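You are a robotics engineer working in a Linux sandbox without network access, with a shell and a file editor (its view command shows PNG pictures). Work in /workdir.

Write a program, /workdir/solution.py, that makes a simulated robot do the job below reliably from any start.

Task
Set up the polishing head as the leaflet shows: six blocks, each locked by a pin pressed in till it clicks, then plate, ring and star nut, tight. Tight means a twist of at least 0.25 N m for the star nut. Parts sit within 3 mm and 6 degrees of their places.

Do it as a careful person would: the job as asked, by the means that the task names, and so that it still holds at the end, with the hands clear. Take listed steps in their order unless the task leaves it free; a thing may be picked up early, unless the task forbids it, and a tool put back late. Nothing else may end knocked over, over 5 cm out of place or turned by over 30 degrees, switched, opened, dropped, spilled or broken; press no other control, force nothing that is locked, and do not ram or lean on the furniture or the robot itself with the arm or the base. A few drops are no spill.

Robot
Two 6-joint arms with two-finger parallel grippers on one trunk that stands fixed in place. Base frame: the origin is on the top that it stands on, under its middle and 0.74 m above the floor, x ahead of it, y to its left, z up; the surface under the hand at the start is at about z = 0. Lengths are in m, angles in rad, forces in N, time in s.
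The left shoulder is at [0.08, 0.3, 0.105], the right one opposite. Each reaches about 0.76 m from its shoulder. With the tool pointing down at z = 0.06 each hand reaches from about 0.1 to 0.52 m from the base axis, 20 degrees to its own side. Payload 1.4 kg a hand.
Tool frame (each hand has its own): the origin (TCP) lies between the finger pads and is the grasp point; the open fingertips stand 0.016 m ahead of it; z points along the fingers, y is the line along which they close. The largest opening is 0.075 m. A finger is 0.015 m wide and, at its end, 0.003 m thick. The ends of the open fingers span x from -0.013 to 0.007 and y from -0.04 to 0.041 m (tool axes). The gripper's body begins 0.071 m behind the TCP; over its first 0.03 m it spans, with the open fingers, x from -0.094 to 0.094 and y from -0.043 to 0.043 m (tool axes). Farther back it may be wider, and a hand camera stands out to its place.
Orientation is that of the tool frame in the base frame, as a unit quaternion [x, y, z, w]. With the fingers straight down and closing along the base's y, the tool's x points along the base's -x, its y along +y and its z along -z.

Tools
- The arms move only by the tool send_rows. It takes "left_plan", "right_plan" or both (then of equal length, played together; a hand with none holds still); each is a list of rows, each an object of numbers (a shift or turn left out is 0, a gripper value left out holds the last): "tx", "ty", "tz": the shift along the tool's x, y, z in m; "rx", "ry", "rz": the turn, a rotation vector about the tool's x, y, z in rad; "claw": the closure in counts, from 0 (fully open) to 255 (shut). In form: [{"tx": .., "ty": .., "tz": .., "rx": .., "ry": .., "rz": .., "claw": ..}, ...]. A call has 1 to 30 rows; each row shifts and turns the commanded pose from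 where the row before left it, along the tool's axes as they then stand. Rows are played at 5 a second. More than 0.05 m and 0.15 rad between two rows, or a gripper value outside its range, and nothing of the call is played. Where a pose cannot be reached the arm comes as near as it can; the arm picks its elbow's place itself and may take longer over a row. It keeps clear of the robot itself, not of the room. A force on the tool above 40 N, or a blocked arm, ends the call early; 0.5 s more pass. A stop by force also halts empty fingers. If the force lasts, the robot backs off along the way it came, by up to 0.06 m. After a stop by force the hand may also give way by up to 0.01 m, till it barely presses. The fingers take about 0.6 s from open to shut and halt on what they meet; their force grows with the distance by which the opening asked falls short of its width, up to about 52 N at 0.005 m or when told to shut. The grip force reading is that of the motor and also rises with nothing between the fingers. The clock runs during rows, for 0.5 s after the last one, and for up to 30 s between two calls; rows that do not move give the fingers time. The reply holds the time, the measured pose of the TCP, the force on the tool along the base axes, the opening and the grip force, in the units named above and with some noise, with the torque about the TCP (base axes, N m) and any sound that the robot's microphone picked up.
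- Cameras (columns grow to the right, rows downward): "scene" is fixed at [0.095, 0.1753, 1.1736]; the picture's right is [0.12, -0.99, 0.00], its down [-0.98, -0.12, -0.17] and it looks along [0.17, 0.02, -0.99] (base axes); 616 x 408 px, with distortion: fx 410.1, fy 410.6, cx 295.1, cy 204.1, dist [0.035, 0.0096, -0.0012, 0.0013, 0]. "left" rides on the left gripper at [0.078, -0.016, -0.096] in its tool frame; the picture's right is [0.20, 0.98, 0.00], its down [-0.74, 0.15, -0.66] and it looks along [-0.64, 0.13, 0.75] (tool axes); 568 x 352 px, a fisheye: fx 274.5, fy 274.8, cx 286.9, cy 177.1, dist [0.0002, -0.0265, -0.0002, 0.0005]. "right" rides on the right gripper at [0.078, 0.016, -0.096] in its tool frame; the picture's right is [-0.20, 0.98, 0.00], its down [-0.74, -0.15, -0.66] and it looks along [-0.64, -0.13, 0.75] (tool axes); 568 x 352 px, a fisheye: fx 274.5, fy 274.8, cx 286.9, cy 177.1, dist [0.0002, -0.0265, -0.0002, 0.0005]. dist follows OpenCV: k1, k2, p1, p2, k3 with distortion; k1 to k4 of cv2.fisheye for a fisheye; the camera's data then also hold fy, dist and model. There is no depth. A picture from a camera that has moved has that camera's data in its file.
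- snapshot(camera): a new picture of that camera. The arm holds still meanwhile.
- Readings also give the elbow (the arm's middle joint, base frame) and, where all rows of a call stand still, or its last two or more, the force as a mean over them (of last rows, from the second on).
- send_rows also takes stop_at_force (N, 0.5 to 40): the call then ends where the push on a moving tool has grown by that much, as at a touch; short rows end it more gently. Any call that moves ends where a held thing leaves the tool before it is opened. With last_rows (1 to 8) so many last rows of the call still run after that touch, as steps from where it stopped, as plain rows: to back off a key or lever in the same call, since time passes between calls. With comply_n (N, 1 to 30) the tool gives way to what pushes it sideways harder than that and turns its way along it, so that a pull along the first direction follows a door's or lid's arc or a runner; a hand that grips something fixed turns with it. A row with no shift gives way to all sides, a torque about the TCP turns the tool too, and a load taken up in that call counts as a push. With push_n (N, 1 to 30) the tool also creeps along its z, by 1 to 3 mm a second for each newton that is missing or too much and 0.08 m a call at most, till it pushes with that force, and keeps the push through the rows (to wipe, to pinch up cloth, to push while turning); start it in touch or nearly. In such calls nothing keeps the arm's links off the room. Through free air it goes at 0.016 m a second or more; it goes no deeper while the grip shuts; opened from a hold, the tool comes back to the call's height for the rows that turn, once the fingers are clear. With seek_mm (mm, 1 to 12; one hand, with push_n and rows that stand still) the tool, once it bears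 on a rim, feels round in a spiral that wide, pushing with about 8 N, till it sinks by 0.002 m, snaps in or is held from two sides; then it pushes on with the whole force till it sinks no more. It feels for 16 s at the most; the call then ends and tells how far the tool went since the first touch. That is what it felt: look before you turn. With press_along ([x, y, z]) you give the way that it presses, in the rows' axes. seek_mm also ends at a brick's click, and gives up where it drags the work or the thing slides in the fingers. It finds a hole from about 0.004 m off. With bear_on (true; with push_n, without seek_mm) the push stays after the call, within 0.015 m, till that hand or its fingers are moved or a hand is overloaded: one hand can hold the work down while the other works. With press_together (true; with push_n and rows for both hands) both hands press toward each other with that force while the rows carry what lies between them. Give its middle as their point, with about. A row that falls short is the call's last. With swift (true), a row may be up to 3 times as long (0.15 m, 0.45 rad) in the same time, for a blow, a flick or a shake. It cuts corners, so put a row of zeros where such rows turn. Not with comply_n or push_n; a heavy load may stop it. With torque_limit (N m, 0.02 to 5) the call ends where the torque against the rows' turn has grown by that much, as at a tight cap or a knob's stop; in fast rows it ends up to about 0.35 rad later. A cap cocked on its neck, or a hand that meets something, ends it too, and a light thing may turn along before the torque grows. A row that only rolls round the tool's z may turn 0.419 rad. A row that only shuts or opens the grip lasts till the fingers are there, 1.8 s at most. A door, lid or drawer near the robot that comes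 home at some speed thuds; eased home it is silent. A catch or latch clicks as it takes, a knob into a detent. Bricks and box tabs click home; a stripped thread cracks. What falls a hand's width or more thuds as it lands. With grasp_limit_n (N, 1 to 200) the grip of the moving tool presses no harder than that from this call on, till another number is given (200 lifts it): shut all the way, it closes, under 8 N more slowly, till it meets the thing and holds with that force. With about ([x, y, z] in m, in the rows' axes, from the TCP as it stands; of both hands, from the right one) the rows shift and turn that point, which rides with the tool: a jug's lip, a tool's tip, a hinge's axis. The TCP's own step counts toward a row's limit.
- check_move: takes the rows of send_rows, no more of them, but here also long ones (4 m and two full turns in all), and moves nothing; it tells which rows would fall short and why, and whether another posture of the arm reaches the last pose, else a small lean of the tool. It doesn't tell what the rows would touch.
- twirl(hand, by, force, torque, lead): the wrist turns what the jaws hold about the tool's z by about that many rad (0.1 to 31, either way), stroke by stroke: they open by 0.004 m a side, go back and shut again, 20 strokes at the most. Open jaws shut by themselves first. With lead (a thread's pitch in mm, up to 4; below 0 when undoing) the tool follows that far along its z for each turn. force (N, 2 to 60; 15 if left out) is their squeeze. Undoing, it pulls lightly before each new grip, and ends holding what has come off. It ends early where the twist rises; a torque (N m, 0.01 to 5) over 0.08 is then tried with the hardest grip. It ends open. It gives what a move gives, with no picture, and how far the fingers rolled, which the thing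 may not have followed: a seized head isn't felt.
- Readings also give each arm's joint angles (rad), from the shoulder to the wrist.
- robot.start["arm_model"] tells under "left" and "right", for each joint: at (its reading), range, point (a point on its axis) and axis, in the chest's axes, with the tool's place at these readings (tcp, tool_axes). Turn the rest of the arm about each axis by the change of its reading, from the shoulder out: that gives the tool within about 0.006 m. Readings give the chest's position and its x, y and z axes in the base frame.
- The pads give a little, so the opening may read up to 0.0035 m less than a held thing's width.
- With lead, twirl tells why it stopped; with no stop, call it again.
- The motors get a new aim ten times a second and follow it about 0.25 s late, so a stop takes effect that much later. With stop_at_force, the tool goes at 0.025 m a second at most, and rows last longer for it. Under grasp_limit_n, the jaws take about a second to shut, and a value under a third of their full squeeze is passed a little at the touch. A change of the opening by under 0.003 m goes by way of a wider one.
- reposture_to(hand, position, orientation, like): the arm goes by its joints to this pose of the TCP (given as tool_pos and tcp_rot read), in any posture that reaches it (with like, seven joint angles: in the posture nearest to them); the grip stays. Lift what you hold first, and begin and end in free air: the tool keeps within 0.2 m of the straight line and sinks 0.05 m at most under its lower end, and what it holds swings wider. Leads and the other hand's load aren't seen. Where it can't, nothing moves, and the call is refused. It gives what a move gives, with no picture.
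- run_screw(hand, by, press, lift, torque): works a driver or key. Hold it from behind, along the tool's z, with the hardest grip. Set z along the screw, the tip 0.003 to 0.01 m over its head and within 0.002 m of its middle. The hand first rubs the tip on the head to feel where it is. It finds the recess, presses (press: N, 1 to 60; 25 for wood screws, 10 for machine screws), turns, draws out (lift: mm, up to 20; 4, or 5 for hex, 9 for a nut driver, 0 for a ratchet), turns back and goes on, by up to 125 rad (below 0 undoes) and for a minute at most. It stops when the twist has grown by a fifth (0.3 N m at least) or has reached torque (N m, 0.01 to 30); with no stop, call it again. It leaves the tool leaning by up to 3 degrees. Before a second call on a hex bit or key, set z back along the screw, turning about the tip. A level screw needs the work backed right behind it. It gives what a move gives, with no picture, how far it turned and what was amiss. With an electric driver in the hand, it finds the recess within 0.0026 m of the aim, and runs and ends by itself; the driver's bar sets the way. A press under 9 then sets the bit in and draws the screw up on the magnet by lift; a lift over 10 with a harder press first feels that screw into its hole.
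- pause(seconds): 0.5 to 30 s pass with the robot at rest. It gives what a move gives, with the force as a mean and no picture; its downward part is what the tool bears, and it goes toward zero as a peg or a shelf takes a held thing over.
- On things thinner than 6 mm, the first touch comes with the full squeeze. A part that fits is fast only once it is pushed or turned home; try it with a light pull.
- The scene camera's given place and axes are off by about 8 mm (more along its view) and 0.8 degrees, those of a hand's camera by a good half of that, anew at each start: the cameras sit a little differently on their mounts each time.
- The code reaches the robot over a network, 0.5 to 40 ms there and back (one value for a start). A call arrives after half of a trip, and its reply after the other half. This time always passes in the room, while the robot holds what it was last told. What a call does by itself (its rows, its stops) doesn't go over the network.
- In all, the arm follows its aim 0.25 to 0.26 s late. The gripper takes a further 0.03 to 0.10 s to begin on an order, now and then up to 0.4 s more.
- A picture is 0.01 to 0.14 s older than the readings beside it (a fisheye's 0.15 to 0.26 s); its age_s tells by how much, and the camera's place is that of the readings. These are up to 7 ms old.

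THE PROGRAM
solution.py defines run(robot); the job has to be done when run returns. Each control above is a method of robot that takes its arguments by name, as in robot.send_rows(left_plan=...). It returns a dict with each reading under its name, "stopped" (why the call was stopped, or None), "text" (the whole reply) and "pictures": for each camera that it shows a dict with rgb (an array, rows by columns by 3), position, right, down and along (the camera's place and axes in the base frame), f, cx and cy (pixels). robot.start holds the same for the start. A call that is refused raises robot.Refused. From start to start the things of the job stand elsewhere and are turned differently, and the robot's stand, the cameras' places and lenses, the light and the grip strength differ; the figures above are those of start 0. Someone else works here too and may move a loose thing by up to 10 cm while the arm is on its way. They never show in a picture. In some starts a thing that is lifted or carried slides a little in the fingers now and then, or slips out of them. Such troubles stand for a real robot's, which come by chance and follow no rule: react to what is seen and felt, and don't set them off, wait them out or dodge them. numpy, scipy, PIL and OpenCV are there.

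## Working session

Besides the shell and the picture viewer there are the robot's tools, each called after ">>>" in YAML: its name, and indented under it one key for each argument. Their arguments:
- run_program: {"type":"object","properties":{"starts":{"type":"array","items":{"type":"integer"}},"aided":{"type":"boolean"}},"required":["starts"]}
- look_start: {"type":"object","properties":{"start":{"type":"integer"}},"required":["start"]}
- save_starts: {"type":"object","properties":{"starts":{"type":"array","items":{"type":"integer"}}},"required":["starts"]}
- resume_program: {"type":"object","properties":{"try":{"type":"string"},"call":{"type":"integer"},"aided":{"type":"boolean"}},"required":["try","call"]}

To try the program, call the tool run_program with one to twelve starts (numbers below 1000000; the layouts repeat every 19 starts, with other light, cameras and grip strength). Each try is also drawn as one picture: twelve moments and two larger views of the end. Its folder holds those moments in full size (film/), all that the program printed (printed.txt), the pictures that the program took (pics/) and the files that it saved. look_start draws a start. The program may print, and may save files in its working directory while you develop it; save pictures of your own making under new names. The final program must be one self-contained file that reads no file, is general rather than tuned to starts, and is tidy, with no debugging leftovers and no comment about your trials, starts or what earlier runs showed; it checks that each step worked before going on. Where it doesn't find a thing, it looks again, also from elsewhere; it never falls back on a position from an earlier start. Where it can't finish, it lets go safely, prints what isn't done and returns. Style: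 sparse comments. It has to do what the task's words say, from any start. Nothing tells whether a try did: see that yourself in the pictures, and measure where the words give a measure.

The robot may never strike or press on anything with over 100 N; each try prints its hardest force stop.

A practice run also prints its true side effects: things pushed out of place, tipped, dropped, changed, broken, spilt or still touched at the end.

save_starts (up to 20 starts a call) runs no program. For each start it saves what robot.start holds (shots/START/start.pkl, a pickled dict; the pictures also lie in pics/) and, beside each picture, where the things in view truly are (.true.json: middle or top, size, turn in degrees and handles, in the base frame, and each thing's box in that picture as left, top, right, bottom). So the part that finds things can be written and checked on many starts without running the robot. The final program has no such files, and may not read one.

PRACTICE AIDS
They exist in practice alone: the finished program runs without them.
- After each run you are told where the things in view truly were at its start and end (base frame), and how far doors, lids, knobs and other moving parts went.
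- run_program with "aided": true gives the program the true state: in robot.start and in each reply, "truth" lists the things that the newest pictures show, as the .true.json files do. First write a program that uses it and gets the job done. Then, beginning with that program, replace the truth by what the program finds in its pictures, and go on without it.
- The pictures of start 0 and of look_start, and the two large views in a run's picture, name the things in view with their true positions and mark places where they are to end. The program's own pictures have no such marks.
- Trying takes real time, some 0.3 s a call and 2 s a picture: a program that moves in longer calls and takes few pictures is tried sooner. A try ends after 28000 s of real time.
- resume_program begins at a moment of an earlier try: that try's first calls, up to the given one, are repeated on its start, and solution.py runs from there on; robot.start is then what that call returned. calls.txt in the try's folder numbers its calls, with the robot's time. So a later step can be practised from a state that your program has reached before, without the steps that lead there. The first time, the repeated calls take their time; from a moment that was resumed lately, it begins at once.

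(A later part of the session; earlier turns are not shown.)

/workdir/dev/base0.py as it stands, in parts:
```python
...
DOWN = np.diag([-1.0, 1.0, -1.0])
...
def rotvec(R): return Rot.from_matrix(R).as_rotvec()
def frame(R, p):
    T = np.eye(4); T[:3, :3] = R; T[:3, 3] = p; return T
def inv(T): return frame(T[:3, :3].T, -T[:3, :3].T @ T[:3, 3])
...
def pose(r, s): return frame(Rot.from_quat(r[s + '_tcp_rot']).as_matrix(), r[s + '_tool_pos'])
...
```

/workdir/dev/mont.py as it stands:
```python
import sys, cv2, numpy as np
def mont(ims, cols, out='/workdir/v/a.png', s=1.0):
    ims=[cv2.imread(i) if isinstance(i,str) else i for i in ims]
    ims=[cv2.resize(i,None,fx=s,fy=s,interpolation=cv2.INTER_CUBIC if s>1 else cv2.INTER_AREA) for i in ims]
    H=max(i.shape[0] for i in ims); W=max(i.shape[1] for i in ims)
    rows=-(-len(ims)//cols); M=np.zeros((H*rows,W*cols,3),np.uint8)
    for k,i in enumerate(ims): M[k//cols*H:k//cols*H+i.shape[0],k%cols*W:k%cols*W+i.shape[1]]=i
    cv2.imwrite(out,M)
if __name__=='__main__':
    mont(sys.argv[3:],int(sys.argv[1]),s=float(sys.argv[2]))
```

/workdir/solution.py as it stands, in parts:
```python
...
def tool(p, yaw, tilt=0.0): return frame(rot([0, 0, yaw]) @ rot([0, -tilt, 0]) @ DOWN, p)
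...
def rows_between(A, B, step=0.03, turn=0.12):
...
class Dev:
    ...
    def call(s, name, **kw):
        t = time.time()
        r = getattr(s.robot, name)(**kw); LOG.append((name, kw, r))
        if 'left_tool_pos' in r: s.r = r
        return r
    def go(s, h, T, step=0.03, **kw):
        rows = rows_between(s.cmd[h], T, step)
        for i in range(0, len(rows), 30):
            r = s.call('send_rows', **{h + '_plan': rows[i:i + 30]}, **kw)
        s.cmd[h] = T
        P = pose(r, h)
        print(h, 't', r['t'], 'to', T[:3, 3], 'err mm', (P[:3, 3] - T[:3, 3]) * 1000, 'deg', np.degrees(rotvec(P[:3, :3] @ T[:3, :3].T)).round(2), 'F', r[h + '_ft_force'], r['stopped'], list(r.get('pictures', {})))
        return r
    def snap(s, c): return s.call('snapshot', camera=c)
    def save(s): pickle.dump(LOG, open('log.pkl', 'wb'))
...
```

View /workdir/v/a.png

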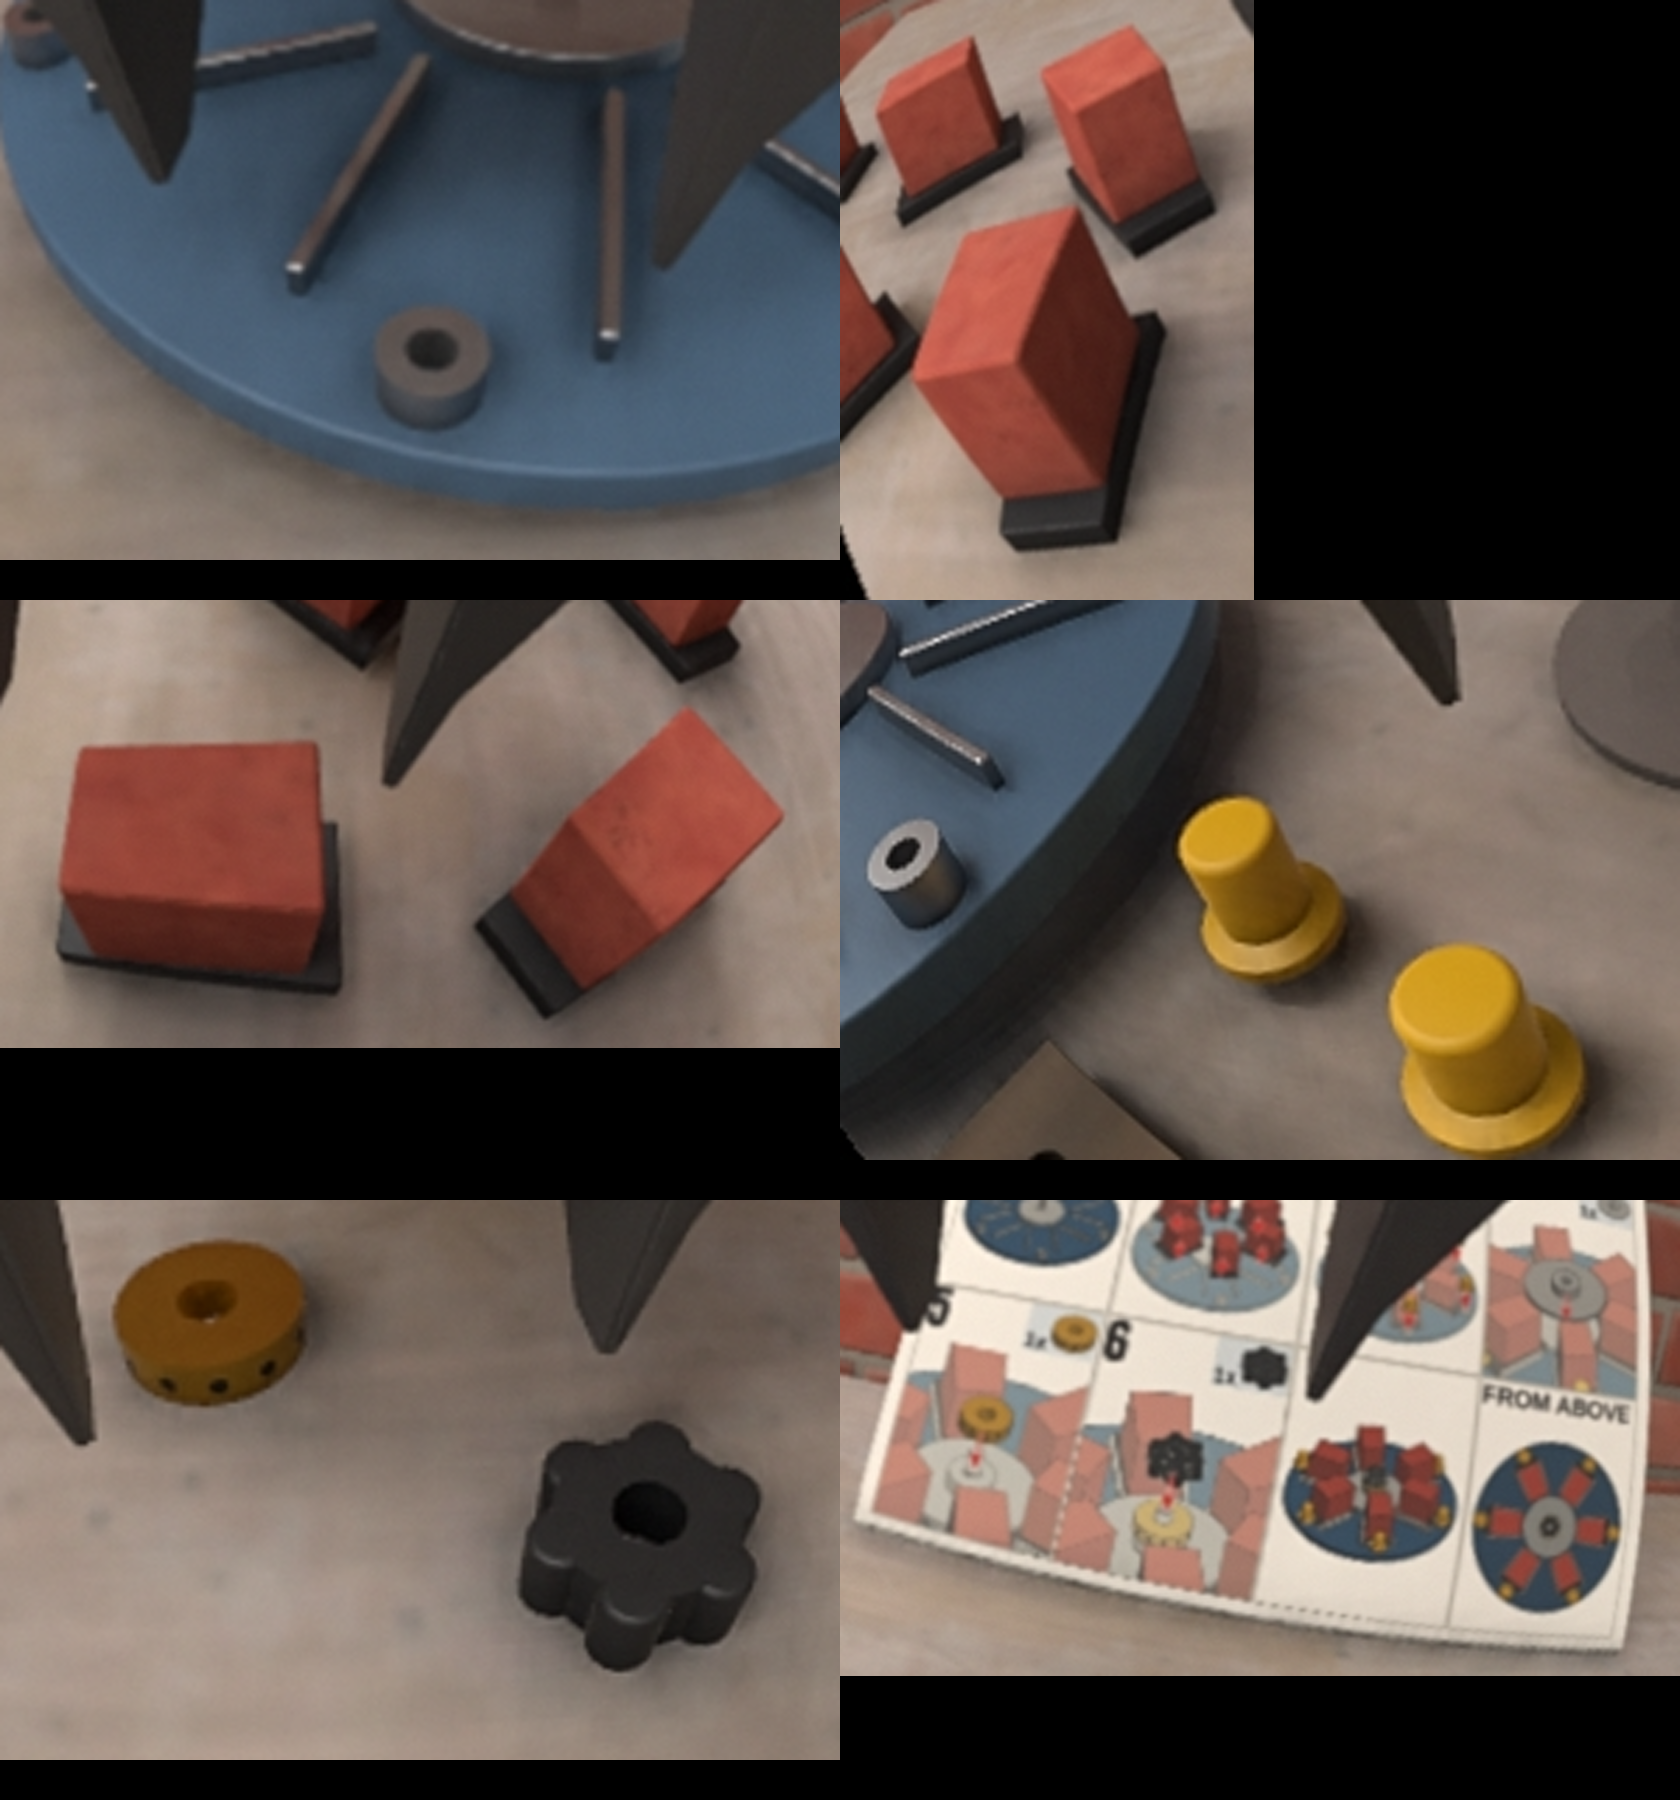

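```bash
cd /workdir; cat > dev/kin0.py <<'EOF'
SIDE = {'left': 1.0, 'right': -1.0}
UPPER, FORE, DROP = 0.264, 0.2522, 0.074
WRIST_TO_TCP = np.array([0.044, 0.0, 0.1662])
LOW = np.array([-2.58, -1.53, 0.035, -1.535, -1.535, -2.059])
HIGH = np.array([2.58, 2.05, 3.05, 1.535, 1.535, 2.059])
def rx(a): c, s = np.cos(a), np.sin(a); return np.array([[1, 0, 0], [0, c, -s], [0, s, c]])
def ry(a): c, s = np.cos(a), np.sin(a); return np.array([[c, 0, s], [0, 1, 0], [-s, 0, c]])
def rz(a): c, s = np.cos(a), np.sin(a); return np.array([[c, -s, 0], [s, c, 0], [0, 0, 1]])
def joints(r, h):
    q = r[h + '_joint angles']; s = SIDE[h]
    return np.array([-s * q[0], q[1], q[3], q[4], s * (q[5] - np.pi / 2), s * q[6]])
def fk(q, h):
    A = rz(q[0]); p = np.array([0.06, 0.3 * SIDE[h], 0.105]) + A @ [0.02, 0, 0]
    p = p + A @ ry(q[1]) @ [0, 0, UPPER]
    p = p + A @ ry(q[1] + q[2] - 0.2403) @ [0, 0, FORE]
    A = A @ ry(q[1] + q[2] + q[3] - np.pi)
    p = p + A @ [0, 0, -DROP]
    R = A @ rx(q[4]) @ rz(q[5]) @ DOWN
    return frame(R, p + R @ WRIST_TO_TCP)
def ik(T, h):
    R = T[:3, :3]; w = T[:3, 3] - R @ WRIST_TO_TCP - [0.06, 0.3 * SIDE[h], 0.105]
    q0 = np.arctan2(w[1], w[0]); M = rz(-q0) @ R @ DOWN
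    pitch = np.arctan2(M[0, 2], M[2, 2]); q4 = -np.arcsin(np.clip(M[1, 2], -1, 1)); q5 = np.arctan2(M[1, 0], M[1, 1])
    x = np.hypot(w[0], w[1]) - 0.02 + DROP * np.sin(pitch); z = w[2] + DROP * np.cos(pitch)
    c = (x * x + z * z - UPPER ** 2 - FORE ** 2) / (2 * UPPER * FORE)
    if abs(c) > 1: return None
    bend = np.arccos(c); q1 = np.arctan2(x, z) - np.arctan2(FORE * np.sin(bend), UPPER + FORE * c)
    q2 = bend + 0.2403
    return np.array([q0, q1, q2, pitch + np.pi - q1 - q2, q4, q5])
def margin(T, h):
    q = ik(T, h)
    return -9 if q is None else min((q - LOW).min(), (HIGH - q).min())
EOF
cat dev/base0.py dev/kin0.py > dev/lib0.py
python3 -c "
import sys; sys.path.insert(0,'dev')
from lib0 import *
L=pickle.load(open('runs/003_start18/log.pkl','rb'))
for n,k,r in L:
    if n!='send_rows': continue
    h='left' if 'left_plan' in k else 'right'
    P=pose(r,h); q=joints(r,h); F=fk(q,h)
    print(h,q,(inv(P)@F)[:3,3]*1000,np.degrees(rotvec(P[:3,:3].T@F[:3,:3])).round(2),(ik(P,h)-q).round(3))
for i in range(19):
    d=pickle.load(open(f'shots/{i}/start.pkl','rb'))
    s=''
    for h in ('left','right'):
        p=d['pictures'][h]; C=frame(np.c_[p['right'],p['down'],p['along']],p['position']); X=inv(pose(d,h))@C
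        s+=f\"{X[:3,3]*1000} {np.degrees(rotvec(X[:3,:3])).round(1)} {p['f']} {p['cx']} {p['cy']} \"
    print(i,d['chest position'],d['arm_model']['left']['point'][0],s, p['dist'])
"

```

```text
left [-0.038   0.047   1.464   1.346   0.0022  0.028 ] [-0.2105 -0.0087 -0.3267] [-0.05 -0.09 -0.02] [ 0.     0.001  0.001  0.    -0.001 -0.001]
left [-0.272  -0.042   1.684   0.881   0.1502  0.194 ] [-0.1245  0.1171 -0.1239] [-0.08  0.02 -0.07] [ 0.    -0.001  0.002 -0.001 -0.001 -0.001]
left [-0.562   0.087   1.553   0.867   0.3302  0.428 ] [-0.3673  0.5313 -0.2642] [ 0.07 -0.13 -0.07] [-0.002  0.003 -0.003  0.003  0.001  0.001]
left [-0.506   0.173   1.445   1.484   0.0192  0.031 ] [-0.3276 -0.3888 -0.2022] [-0.02 -0.07  0.01] [ 0.001 -0.     0.001  0.    -0.    -0.001]
left [-0.489   0.054   1.834   1.297   0.0122 -0.005 ] [-0.0056 -0.0822 -0.0911] [0.   0.07 0.05] [ 0.    -0.001  0.001 -0.001  0.     0.   ]
left [-0.436  -0.323   2.29    0.929  -0.0048 -0.047 ] [-0.0288  0.2117 -0.4056] [-0.04 -0.08 -0.16] [-0.001  0.002  0.    -0.001 -0.    -0.002]
left [-0.251  -0.14    1.869   1.367  -0.0048  0.026 ] [0.235  0.2219 0.0367] [-0.04  0.09  0.03] [-0.    -0.001  0.    -0.001 -0.001  0.001]
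left [ 0.33   -0.024   1.902   1.269   0.0052 -0.12  ] [-0.0413 -0.0149 -0.0332] [-0.1  -0.1   0.03] [ 0.001  0.002 -0.001  0.001 -0.001 -0.001]
left [ 0.49   -0.01    1.936   1.234   0.0052  1.03  ] [ 0.3745 -0.1497 -0.0361] [ 0.07 -0.07  0.16] [ 0.002  0.001 -0.001  0.001 -0.     0.001]
right [ 0.625   0.183   1.655   1.321   0.0118 -0.017 ] [-0.0289 -0.1012 -0.1317] [ 0.01  0.02 -0.03] [ 0.    -0.     0.001 -0.001  0.    -0.001]
right [0.602  0.206  1.768  0.892  0.0438 0.171 ] [0.0655 0.3822 0.2712] [-0.08  0.03  0.01] [-0.    -0.001 -0.     0.    -0.001  0.001]
right [0.482  0.52   1.4    0.901  0.0178 0.049 ] [ 0.4701  0.1648 -0.3364] [ 0.01  0.01 -0.04] [-0.     0.002 -0.003  0.     0.    -0.   ]
right [ 0.106   0.468   1.513   1.051   0.0088 -0.002 ] [-0.3727 -0.224  -0.3682] [-0.04 -0.05 -0.01] [ 0.001 -0.     0.002 -0.001 -0.001 -0.001]
0 [-0.0, -0.0, 0.1052] [0.06, 0.3, -0.0409] [ 77.6516 -15.765  -97.236 ] [-34.4 -28.1  74.8] 274.5 286.9 177.1 [ 78.2911  16.1413 -95.8628] [-29.6 -36.2  96.8] 274.5 286.9 177.1  [ 0.0002 -0.0265 -0.0002  0.0005]
1 [0.0001, -0.0, 0.105] [0.06, 0.3, -0.0409] [ 78.4154 -15.7179 -97.2978] [-34.4 -27.9  74.7] 274.5 286.9 177.1 [ 78.2297  16.4415 -96.1   ] [-29.4 -36.3  96.8] 274.5 286.9 177.1  [ 0.0002 -0.0265 -0.0002  0.0005]
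2 [0.0, 0.0002, 0.105] [0.06, 0.3, -0.0409] [ 79.3552 -16.0641 -97.8262] [-34.4 -28.   74.7] 274.5 286.9 177.1 [ 78.5886  16.3349 -95.4579] [-29.6 -36.3  96.7] 274.5 286.9 177.1  [ 0.0002 -0.0265 -0.0002  0.0005]
3 [-0.0001, -0.0002, 0.1049] [0.06, 0.3, -0.0409] [ 77.4884 -15.9063 -97.3587] [-34.4 -28.   74.7] 274.5 286.9 177.1 [ 77.9923  16.052  -95.9977] [-29.5 -36.1  96.7] 274.5 286.9 177.1  [ 0.0002 -0.0265 -0.0002  0.0005]
4 [0.0, 0.0002, 0.1049] [0.06, 0.3, -0.0409] [ 78.6907 -16.1766 -97.4291] [-34.2 -28.   74.5] 274.5 286.9 177.1 [ 78.4326  16.05   -95.8186] [-29.5 -36.3  96.7] 274.5 286.9 177.1  [ 0.0002 -0.0265 -0.0002  0.0005]
5 [-0.0002, 0.0, 0.105] [0.06, 0.3, -0.0409] [ 79.0878 -16.9073 -97.661 ] [-34.3 -28.1  74.9] 274.5 286.9 177.1 [ 78.2382  15.8345 -95.818 ] [-29.4 -36.3  96.9] 274.5 286.9 177.1  [ 0.0002 -0.0265 -0.0002  0.0005]
6 [0.0001, 0.0, 0.1051] [0.06, 0.3, -0.0409] [ 78.1537 -17.0631 -97.5335] [-34.4 -28.   74.8] 274.5 286.9 177.1 [ 78.1677  15.8951 -96.3916] [-29.6 -36.1  96.9] 274.5 286.9 177.1  [ 0.0002 -0.0265 -0.0002  0.0005]
7 [-0.0001, -0.0001, 0.1049] [0.06, 0.3, -0.0409] [ 77.0884 -15.7168 -97.6915] [-34.4 -28.   74.6] 274.5 286.9 177.1 [ 77.9138  16.2487 -95.8292] [-29.7 -36.1  96.7] 274.5 286.9 177.1  [ 0.0002 -0.0265 -0.0002  0.0005]
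8 [-0.0001, 0.0, 0.1052] [0.06, 0.3, -0.0409] [ 78.2277 -16.8141 -97.3481] [-34.3 -28.   74.6] 274.5 286.9 177.1 [ 78.154   16.1876 -96.0493] [-29.5 -36.3  96.7] 274.5 286.9 177.1  [ 0.0002 -0.0265 -0.0002  0.0005]
9 [0.0002, 0.0001, 0.1048] [0.06, 0.3, -0.0409] [ 78.5572 -15.859  -97.558 ] [-34.4 -27.9  74.7] 274.5 286.9 177.1 [ 78.3495  16.2887 -96.0914] [-29.6 -36.2  96.8] 274.5 286.9 177.1  [ 0.0002 -0.0265 -0.0002  0.0005]
10 [-0.0001, 0.0, 0.1048] [0.06, 0.3, -0.0409] [ 77.4602 -16.4691 -97.684 ] [-34.3 -28.1  74.6] 274.5 286.9 177.1 [ 77.9578  15.9988 -95.8682] [-29.4 -36.3  96.8] 274.5 286.9 177.1  [ 0.0002 -0.0265 -0.0002  0.0005]
11 [-0.0, 0.0001, 0.105] [0.06, 0.3, -0.0409] [ 77.6519 -15.9597 -97.2039] [-34.4 -28.   74.7] 274.5 286.9 177.1 [ 77.8602  16.3993 -95.8652] [-29.6 -36.2  96.9] 274.5 286.9 177.1  [ 0.0002 -0.0265 -0.0002  0.0005]
12 [0.0001, 0.0, 0.1049] [0.06, 0.3, -0.0409] [ 77.3519 -15.7633 -97.4075] [-34.4 -27.8  74.8] 274.5 286.9 177.1 [ 78.0877  16.2549 -95.8885] [-29.5 -36.2  96.9] 274.5 286.9 177.1  [ 0.0002 -0.0265 -0.0002  0.0005]
13 [0.0, -0.0001, 0.105] [0.06, 0.3, -0.0409] [ 78.9765 -15.0081 -97.6806] [-34.4 -28.2  74.8] 274.5 286.9 177.1 [ 78.2322  16.5478 -95.5152] [-29.6 -36.4  96.8] 274.5 286.9 177.1  [ 0.0002 -0.0265 -0.0002  0.0005]
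14 [-0.0001, 0.0, 0.1052] [0.06, 0.3, -0.0409] [ 77.6558 -16.9699 -97.9376] [-34.4 -28.   74.7] 274.5 286.9 177.1 [ 77.8246  16.1521 -95.6686] [-29.5 -36.2  96.8] 274.5 286.9 177.1  [ 0.0002 -0.0265 -0.0002  0.0005]
15 [-0.0001, -0.0001, 0.1049] [0.06, 0.3, -0.0409] [ 78.1201 -17.6266 -97.8062] [-34.4 -27.9  74.6] 274.5 286.9 177.1 [ 77.9329  16.0455 -95.8924] [-29.3 -36.2  96.8] 274.5 286.9 177.1  [ 0.0002 -0.0265 -0.0002  0.0005]
16 [-0.0001, 0.0, 0.105] [0.06, 0.3, -0.0409] [ 77.2223 -16.754  -97.5629] [-34.4 -27.9  74.7] 274.5 286.9 177.1 [ 77.7777  16.2629 -95.9773] [-29.5 -36.1  96.9] 274.5 286.9 177.1  [ 0.0002 -0.0265 -0.0002  0.0005]
17 [0.0, 0.0, 0.105] [0.06, 0.3, -0.0409] [ 77.5196 -15.6275 -97.8846] [-34.3 -28.   74.7] 274.5 286.9 177.1 [ 75.1808  15.548  -92.7823] [-29.5 -36.2  96.8] 274.5 286.9 177.1  [ 0.0002 -0.0265 -0.0002  0.0005]
18 [-0.0001, -0.0, 0.105] [0.06, 0.3, -0.0409] [ 77.7889 -16.0993 -97.3256] [-34.4 -27.9  74.8] 274.5 286.9 177.1 [ 77.9593  16.1924 -95.9355] [-29.5 -36.2  96.8] 274.5 286.9 177.1  [ 0.0002 -0.0265 -0.0002  0.0005]
```

```bash
cd /workdir; cat > dev/e2.py <<'EOF'
def run(robot):
    d = Dev(robot)
    head = np.array([t for t in robot.start['truth'] if t['name'] == 'polishing head'][0]['centre']) if isinstance(robot.start['truth'], list) else None
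    print(head)
    rng = np.random.default_rng(1)
    def jgo(h, T):
        a, b = ik(d.cmd[h], h), ik(T, h)
        n = int(max(np.abs(a - b).max() / 0.08, 1)) + 1
        rows = []
        P = d.cmd[h]
        for i in range(1, n + 1):
            Q = fk(a + (b - a) * i / n, h); rows += rows_between(P, Q, 0.045, 0.14); P = Q
        rows += [{}] * 2
        for i in range(0, len(rows), 30): r = d.call('send_rows', **{h + '_plan': rows[i:i + 30]})
        d.cmd[h] = T
        P = pose(r, h)
        print(h, r['t'], 'q', b.round(2), 'err mm', ((P[:3, 3] - T[:3, 3]) * 1000).round(1), 'dq', np.degrees(joints(r, h) - b).round(1), r['stopped'])
    for h, N in (('left', 24), ('right', 14)):
        k = 0
        poses = []
        while k < N:
            yaw = rng.uniform(-np.pi, np.pi); tilt = rng.uniform(-0.1, 0.5)
            p = head + [rng.uniform(-.1, .1), rng.uniform(-.1, .1), 0] - 0.04 * np.array([np.cos(yaw), np.sin(yaw), 0]); p[2] = rng.uniform(0.115, 0.17)
            T = tool(p, yaw, tilt)
            if margin(T, h) < 0.06 or p[0] > 0.42 or np.hypot(p[0] - .06, p[1] - .3 * SIDE[h]) < 0.2: continue
            poses.append(T); k += 1
        for T in poses:
            jgo(h, T); d.snap(h)
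        jgo(h, tool([0.33, 0.33 * SIDE[h], 0.17], 0.1 * SIDE[h], 0.1))
    for c in (60, 120, 180, 220, 255, 0):
        r = d.call('send_rows', left_plan=[{'claw': c}] + [{}] * 4, right_plan=[{'claw': c}] + [{}] * 4)
        print(c, r['left_grip_width'], r['right_grip_width'], r['left_grip_force'], pose(r, 'left')[:3, 3])
        d.snap('left'); d.snap('right')
    jgo('right', tool([0.33, -0.06, 0.16], 1.57, 1.0))
    for yaw in (0, -1.57, 0.8):
        jgo('left', tool([0.33, 0.12, 0.16], yaw, 0.0)); d.snap('right')
        d.call('send_rows', left_plan=[{'claw': 190}] + [{}] * 4); d.snap('right')
        d.call('send_rows', left_plan=[{'claw': 0}] + [{}] * 4)
    jgo('right', tool([0.33, -0.3, 0.16], 0, 0.2))
    T = tool([0.3, 0.17, 0.12], -0.5, 0.2); jgo('left', T); d.snap('left')
    for ax in range(3):
        for s in (1, 1, 1, 1, 1, -1, -1, -1, -1, -1, -1, -1):
            T = T.copy(); T[ax, 3] += 0.002 * s
            d.go('left', T)
    d.save()
EOF
cat dev/lib0.py dev/e2.py > solution.py; python3 -c "
import pickle
L=pickle.load(open('runs/003_start18/log.pkl','rb')); print(str(L[0][2]['truth'])[:500]); print(str(L[1][2]['truth'])[:300]); print(str(L[2][2]['truth'])[:300])"
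```

```text
[{'name': 'polishing head', 'centre': [0.34, 0.15, 0.04], 'size': [0.286, 0.286, 0.079], 'yaw': -90.0, 'tilt': 0, 'foot_top_z': [0.0, 0.079]}, {'name': 'abrasive block', 'centre': [0.29, 0.372, 0.029], 'size': [0.076, 0.05, 0.058], 'yaw': 3.0, 'tilt': 0, 'foot_top_z': [0.0, 0.058]}, {'name': 'abrasive block', 'centre': [0.322, 0.503, 0.029], 'size': [0.076, 0.05, 0.058], 'yaw': -38.0, 'tilt': 0, 'foot_top_z': [0.0, 0.058]}, {'name': 'abrasive block', 'centre': [0.147, 0.5, 0.029], 'size': [0.076
[{'name': 'polishing head', 'centre': [0.34, 0.15, 0.04], 'size': [0.286, 0.286, 0.079], 'yaw': -90.0, 'tilt': 0, 'foot_top_z': [0.0, 0.079]}, {'name': 'abrasive block', 'centre': [0.29, 0.372, 0.029], 'size': [0.076, 0.05, 0.058], 'yaw': 3.0, 'tilt': 0, 'foot_top_z': [0.0, 0.058]}, {'name': 'abrasi
[{'name': 'polishing head', 'centre': [0.34, 0.15, 0.04], 'size': [0.286, 0.286, 0.079], 'yaw': -90.0, 'tilt': 0, 'foot_top_z': [0.0, 0.079]}, {'name': 'abrasive block', 'centre': [0.29, 0.372, 0.029], 'size': [0.076, 0.05, 0.058], 'yaw': 3.0, 'tilt': 0, 'foot_top_z': [0.0, 0.058]}, {'name': 'abrasi
```

>>> run_program:
  starts: [10]
  aided: true

```text
start 10: the program ran to its end; ended at 223 s after 154 calls; force stops 0; side effects: none; picture: runs/004_start10/film.png
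truly, at the start (base frame, m): polishing head middle [0.335, -0.025, 0.04], turned -90.0 degrees; abrasive block middle [0.261, 0.187, 0.029], turned -89.0 degrees; abrasive block middle [0.212, 0.33, 0.029], turned 166.0 degrees; abrasive block middle [0.355, 0.425, 0.029], turned -118.0 degrees; abrasive block middle [0.373, 0.177, 0.029], turned -8.0 degrees; abrasive block middle [0.399, 0.326, 0.029], turned 1.0 degrees; abrasive block middle [0.544, 0.373, 0.029], turned 132.0 degrees; clamp plate middle [0.418, -0.249, 0.008], turned -94.0 degrees; water ring middle [0.417, -0.401, 0.006], turned 49.0 degrees; lock pin middle [0.263, -0.211, 0.021], turned -90.0 degrees; lock pin middle [0.137, -0.141, 0.017], turned 109.0 degrees; lock pin middle [0.263, -0.319, 0.021], turned -90.0 degrees; lock pin middle [0.317, -0.211, 0.021], turned -90.0 degrees; lock pin middle [0.317, -0.265, 0.021], turned -90.0 degrees; lock pin middle [0.317, -0.319, 0.021], turned -90.0 degrees; star nut middle [0.311, -0.45, 0.008], turned 120.0 degrees
truly, at the end (base frame, m): polishing head middle [0.335, -0.025, 0.04], turned -90.0 degrees; abrasive block middle [0.261, 0.187, 0.029], turned -89.0 degrees; abrasive block middle [0.212, 0.33, 0.029], turned 166.0 degrees; abrasive block middle [0.355, 0.425, 0.029], turned -118.0 degrees; abrasive block middle [0.373, 0.177, 0.029], turned -8.0 degrees; abrasive block middle [0.399, 0.326, 0.029], turned 1.0 degrees; abrasive block middle [0.544, 0.373, 0.029], turned 132.0 degrees; clamp plate middle [0.418, -0.249, 0.008], turned -94.0 degrees; water ring middle [0.417, -0.401, 0.006], turned 49.0 degrees; lock pin middle [0.263, -0.211, 0.021], turned -90.0 degrees; lock pin middle [0.137, -0.141, 0.017], turned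 109.0 degrees; lock pin middle [0.263, -0.319, 0.021], turned -90.0 degrees; lock pin middle [0.317, -0.211, 0.021], turned -90.0 degrees; lock pin middle [0.317, -0.265, 0.021], turned -90.0 degrees; lock pin middle [0.317, -0.319, 0.021], turned -90.0 degrees; star nut middle [0.311, -0.45, 0.008], turned 120.0 degrees
err mm [ 0.4 -2.3 -1.1] deg [0.17 0.88 0.13] F [4.4, -1.5, 1.8] None []
left t 208.4 to [0.296 0.176 0.12 ] err mm [ 0.  -3.  -1.2] deg [0.16 0.88 0.24] F [3.4, -1.9, 0.9] None []
left t 209.1 to [0.296 0.178 0.12 ] err mm [-0.6 -3.2 -1.5] deg [0.14 0.77 0.24] F [3.3, -3.7, 1.7] None []
left t 209.8 to [0.296 0.18  0.12 ] err mm [-0.2 -3.5 -1.3] deg [0.25 0.74 0.25] F [3.2, -2.6, 2.2] None []
left t 210.5 to [0.296 0.178 0.12 ] err mm [-0.5 -1.5 -2.4] deg [0.25 0.74 0.25] F [4.1, -2.0, 1.1] None []
left t 211.2 to [0.296 0.176 0.12 ] err mm [-0.7 -0.2 -2.2] deg [0.15 0.77 0.13] F [3.7, -1.5, 1.9] None []
left t 212.0 to [0.296 0.174 0.12 ] err mm [-1.   1.3 -2.3] deg [0.16 0.76 0.02] F [1.5, 0.0, 1.3] None []
left t 212.7 to [0.296 0.172 0.12 ] err mm [-1.6  2.3 -2.5] deg [ 0.17  0.76 -0.09] F [1.7, 0.4, 0.3] None []
left t 213.4 to [0.296 0.17  0.12 ] err mm [-2.2  2.7 -2.5] deg [ 0.07  0.77 -0.24] F [0.6, 1.0, -0.3] None []
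left t 214.1 to [0.296 0.168 0.12 ] err mm [-3.2  2.8 -2.4] deg [-0.02  0.91 -0.25] F [-1.4, 1.0, -0.4] None []
left t 214.8 to [0.296 0.166 0.12 ] err mm [-4.1  3.2 -2.4] deg [ 0.09  0.9  -0.1 ] F [-0.8, 1.9, -0.6] None []
left t 215.5 to [0.296 0.166 0.122] err mm [-4.9  2.  -4.4] deg [-0.02  0.93 -0.11] F [-2.3, 2.1, -1.8] None []
left t 216.2 to [0.296 0.166 0.124] err mm [-2.3  0.7 -3.6] deg [-0.39  0.42 -0.15] F [-2.2, 2.2, -2.7] None []
left t 216.9 to [0.296 0.166 0.126] err mm [-0.8 -0.1 -3.9] deg [-0.61  0.01 -0.15] F [-3.2, 1.9, -2.7] None []
left t 217.6 to [0.296 0.166 0.128] err mm [-0.1 -0.8 -3.7] deg [-0.64 -0.1  -0.15] F [-2.6, 2.4, -2.4] None []
left t 218.3 to [0.296 0.166 0.13 ] err mm [-0.7 -0.5 -4.2] deg [-0.5  -0.02 -0.14] F [-1.9, 2.3, -2.7] None []
left t 219.1 to [0.296 0.166 0.128] err mm [-1.2 -0.5 -2.1] deg [-0.47  0.09 -0.14] F [-1.4, 2.7, -1.7] None []
left t 219.8 to [0.296 0.166 0.126] err mm [-1.2 -0.5 -0.1] deg [-0.47  0.09 -0.14] F [-0.6, 1.3, 0.0] None []
left t 220.5 to [0.296 0.166 0.124] err mm [-1.2 -0.5  1.9] deg [-0.47  0.09 -0.14] F [-0.4, 1.7, 0.2] None []
left t 221.2 to [0.296 0.166 0.122] err mm [-1.2 -0.6  3.8] deg [-0.5  -0.02 -0.14] F [1.4, 0.6, 1.3] None []
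left t 221.9 to [0.296 0.166 0.12 ] err mm [-1.3 -0.3  3.9] deg [-0.47  0.09 -0.14] F [2.0, -0.4, 1.7] None []
left t 222.6 to [0.296 0.166 0.118] err mm [-1.2 -0.5  4.1] deg [-0.5  -0.02 -0.14] F [1.5, 0.1, 1.8] None []
left t 223.3 to [0.296 0.166 0.116] err mm [-0.8 -0.7  4.4] deg [-0.5  -0.02 -0.14] F [1.3, -0.4, 2.1] None []
```

```bash
cd /workdir; cut -c1-150 runs/004_start10/printed.txt | sed -n '2,16p;40,75p'; ls runs/004_start10/pics/*.png | tail -20 | xargs -n1 basename | tr '\n' ' '; python3 dev/mont.py 3 1 $(ls runs/004_start10/pics/*.png | tail -7 | head -6) $(ls runs/004_start10/pics/*.png | tail -19 | head -12 | sed -n '5p;9p;10p')
```

```text
left 3.8 q [-1.08 -0.05  1.85  1.15  0.43  1.11] err mm [-0.6  0.1 -2.6] dq [ 0.3  1.  -0.6  0.7 -0.8 -0.7] None
left 6.5 q [-0.96  0.19  1.65  0.94  0.18  0.44] err mm [-5.4  5.5 -0.4] dq [-0.5 -1.   1.1  0.7  0.9  0.9] None
left 9.2 q [-0.79 -0.04  1.84  1.12 -0.05 -0.2 ] err mm [ 4.2 -2.8  0. ] dq [ 0.   0.6 -0.5 -0.5  0.3  0.2] None
left 12.8 q [-0.59  0.61  0.87  1.46 -0.14 -0.58] err mm [-0.5  0.1  3.6] dq [-0.1 -1.   0.8 -0.6  0.3  0.6] None
left 15.7 q [-0.78  0.11  1.66  0.88  0.04  0.08] err mm [ 0.8  0.6 -6.2] dq [ 0.4  1.1 -0.3  0.3 -0.7 -0.7] None
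left 18.0 q [-0.73 -0.13  1.88  0.95 -0.23 -0.45] err mm [ 5.3 -5.1  0.4] dq [-0.3  0.8 -0.6 -1.1  0.6  0.8] None
left 24.2 q [-0.89  0.34  1.36  1.44 -0.08  1.59] err mm [1.2 1.5 1.8] dq [ 0.5 -0.8  0.7 -0.7 -0.4 -0.7] None
left 33.0 q [-0.81  0.3   1.49  1.24 -0.46 -1.31] err mm [-0.3 -0.3 -5.1] dq [-0.5  1.6 -1.   0.9  0.9  1. ] None
left 35.0 q [-0.96  0.33  1.4   1.39 -0.12 -1.44] err mm [-0.1  1.   1.6] dq [ 0.4 -0.6  0.3 -0.3 -0.6  0.5] None
left 38.3 q [-0.95  0.21  1.47  1.39 -0.04 -0.53] err mm [ 0.8 -5.3 -3.5] dq [-0.2  1.2 -0.7 -0.1 -0.7 -0.7] None
left 44.3 q [-0.79  0.47  1.27  1.42 -0.08  1.46] err mm [-2.2  0.9  1.9] dq [-0.3 -1.1  1.  -0.6  0.3 -0.7] None
left 46.8 q [-1.17  0.67  0.78  1.43  0.34  0.89] err mm [-0.6 -0.   5.3] dq [ 0.2 -1.2  0.7 -0.6 -0.7  0.7] None
left 54.5 q [-0.75  0.3   1.42  1.43 -0.13 -1.56] err mm [ 0.2 -1.1 -4. ] dq [-0.4  1.4 -0.9  0.7  0.5  0.9] None
left 56.4 q [-0.95  0.14  1.59  1.44  0.08 -1.17] err mm [ 1.9 -3.1 -2.4] dq [ 0.5  1.1 -0.8  0.1 -0.9 -0.7] None
left 59.0 q [-0.8   0.48  1.16  1.31 -0.13 -0.58] err mm [-5.1  4.2  1.4] dq [-0.4 -0.9  0.9  0.7  0.5 -0.6] None
right 144.2 q [0.76 0.03 1.81 1.19 0.01 0.09] err mm [-1.9 -4.1 -2.3] dq [-0.1 -1.   1.4 -0.5 -0.7 -0.9] None
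right 147.3 q [-0.11  0.09  1.54  1.41  0.    0.01] err mm [-2.2 -2.5 -3.3] dq [-0.2 -0.8  1.6 -1.1 -0.4  0.8] None
60 0.057 0.057 0.1 [0.3337 0.3275 0.1683]
120 0.04 0.0401 0.1 [0.3336 0.3279 0.1683]
180 0.0219 0.0219 0.1 [0.3336 0.3275 0.1683]
220 0.0103 0.01 0.0 [0.3335 0.3279 0.1683]
255 0.0 0.0 41.4 [0.3335 0.3279 0.1684]
0 0.0751 0.0749 0.1 [0.3334 0.3278 0.1683]
right 163.3 q [ 0.43 -0.06  1.95  0.68  0.87  0.87] err mm [ 1.1 -1.8 -3.4] dq [-0.1  0.5 -0.3  0.4 -0.9 -1.2] None
left 165.9 q [-0.52  0.37  1.25  1.52 -0.    0.52] err mm [-1.8 -1.4  1.9] dq [-0.2 -0.7  0.5 -0.4 -0.4 -0.4] None
left 174.2 q [-0.69  0.32  1.32  1.51 -0.   -0.88] err mm [ 0.3  0.3 -3.4] dq [ 0.4  1.1 -0.6  0.6 -0.4  0.7] None
left 184.4 q [-0.46  0.25  1.4   1.49 -0.    1.26] err mm [-2.  -2.6 -3.2] dq [-0.5  0.9 -0.3  0.4 -0.2 -0.7] None
right 193.6 q [ 0.   -0.02  1.69  1.27 -0.    0.  ] err mm [-2.4  2.7 -2.1] dq [ 0.2 -0.8  1.3 -0.7  0.7  0.4] None
left 197.7 q [-0.5  -0.01  1.84  1.11 -0.   -0.  ] err mm [0.2 0.  0.1] dq [ 0.4  0.8 -0.9  0.9 -0.4  0.8] None
left t 198.4 to [0.302 0.17  0.12 ] err mm [-1.5  0.  -0.5] deg [-0.03  0.83  0.84] F [4.3, -2.0, 1.9] None []
left t 199.2 to [0.304 0.17  0.12 ] err mm [-2.9  0.6 -0.5] deg [-0.02  0.82  0.7 ] F [0.9, -0.6, 0.9] None []
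left t 199.9 to [0.306 0.17  0.12 ] err mm [-4.5  1.1 -0.6] deg [-0.01  0.82  0.59] F [-0.6, 0.5, -0.7] None []
left t 200.6 to [0.308 0.17  0.12 ] err mm [-6.2  1.7 -0.9] deg [0.12 0.78 0.49] F [-2.8, 0.4, -2.6] None []
left t 201.3 to [0.31 0.17 0.12] err mm [-8.   1.8 -0.9] deg [0.13 0.78 0.38] F [-3.5, 1.5, -1.1] None []
left t 202.0 to [0.308 0.17  0.12 ] err mm [-6.   1.7 -0.9] deg [0.13 0.78 0.38] F [-3.1, 2.1, -1.1] None []
left t 202.7 to [0.306 0.17  0.12 ] err mm [-4.   1.6 -0.7] deg [0.13 0.78 0.38] F [0.0, -0.1, -0.5] None []
left t 203.4 to [0.304 0.17  0.12 ] err mm [-2.5  0.5 -0.6] deg [0.14 0.77 0.24] F [0.0, -0.2, 0.5] None []
left t 204.1 to [0.302 0.17  0.12 ] err mm [-0.7  0.3 -0.6] deg [0.14 0.77 0.24] F [0.8, -1.5, 0.8] None []
left t 204.8 to [0.3  0.17 0.12] err mm [ 1.1  0.1 -0.5] deg [-0.    0.69  0.24] F [3.8, -1.3, 1.2] None []
left t 205.6 to [0.298 0.17  0.12 ] err mm [ 0.9 -0.1 -0.8] deg [ 0.06  0.79 -0.1 ] F [3.6, -1.6, 1.5] None []
left t 206.3 to [0.296 0.17  0.12 ] err mm [ 1.7  0.1 -0.8] deg [ 0.06  0.79 -0.1 ] F [4.2, -0.7, 2.7] None []
left t 207.0 to [0.296 0.172 0.12 ] err mm [ 0.6 -0.8 -1. ] deg [0.19 0.87 0.02] F [3.3, -1.3, 1.7] None []
left t 207.7 to [0.296 0.174 0.12 ] err mm [ 0.4 -2.3 -1.1] deg [0.17 0.88 0.13] F [4.4, -1.5, 1.8] None []
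left t 208.4 to [0.296 0.176 0.12 ] err mm [ 0.  -3.  -1.2] deg [0.16 0.88 0.24] F [3.4, -1.9, 0.9] None []
left t 209.1 to [0.296 0.178 0.12 ] err mm [-0.6 -3.2 -1.5] deg [0.14 0.77 0.24] F [3.3, -3.7, 1.7] None []
left t 209.8 to [0.296 0.18  0.12 ] err mm [-0.2 -3.5 -1.3] deg [0.25 0.74 0.25] F [3.2, -2.6, 2.2] None []
left t 210.5 to [0.296 0.178 0.12 ] err mm [-0.5 -1.5 -2.4] deg [0.25 0.74 0.25] F [4.1, -2.0, 1.1] None []
left t 211.2 to [0.296 0.176 0.12 ] err mm [-0.7 -0.2 -2.2] deg [0.15 0.77 0.13] F [3.7, -1.5, 1.9] None []
left t 212.0 to [0.296 0.174 0.12 ] err mm [-1.   1.3 -2.3] deg [0.16 0.76 0.02] F [1.5, 0.0, 1.3] None []
left t 212.7 to [0.296 0.172 0.12 ] err mm [-1.6  2.3 -2.5] deg [ 0.17  0.76 -0.09] F [1.7, 0.4, 0.3] None []
left t 213.4 to [0.296 0.17  0.12 ] err mm [-2.2  2.7 -2.5] deg [ 0.07  0.77 -0.24] F [0.6, 1.0, -0.3] None []
100_right.png 104_left.png 105_right.png 107_left.png 108_right.png 110_left.png 111_right.png 113_left.png 114_right.png 117_left.png 118_right.png 120_left.png 121_right.png 125_right.png 127_right.png 130_right.png 133_right.png 136_right.png 139_right.png 144_left.png 
```

View /workdir/v/a.png

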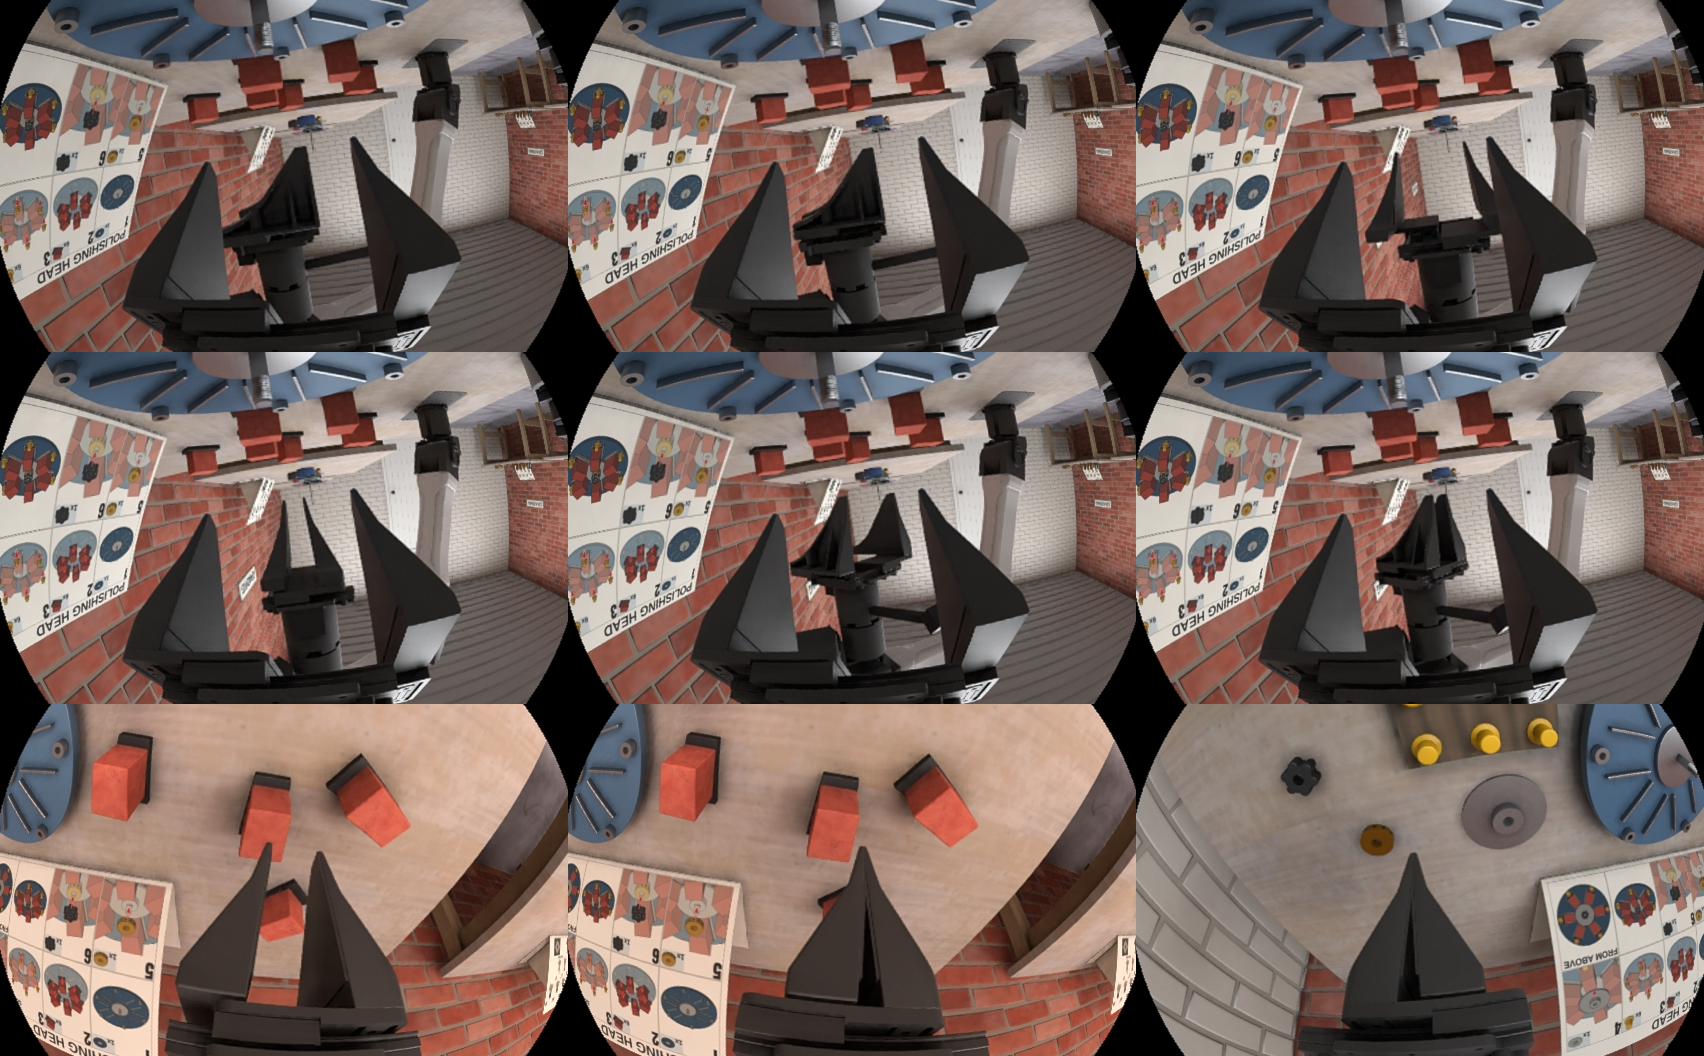

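```bash
cd /workdir; python3 -c "
import cv2, numpy as np,sys
sys.path.insert(0,'dev')
from mont import mont
P='runs/004_start10/pics/'
def c(n,x0,y0,w,h,s): 
    im=cv2.imread(P+n+'.png')[y0:y0+h,x0:x0+w]; im=(255*(im/255.)**0.55).astype(np.uint8); return cv2.resize(cv2.rotate(im,cv2.ROTATE_180),None,fx=s,fy=s,interpolation=cv2.INTER_CUBIC)
mont([c('125_right',210,130,160,180,3.3),c('130_right',215,130,160,180,3.3),c('136_right',210,130,160,180,3.3)],3)
"
```

```text
(no output)
```

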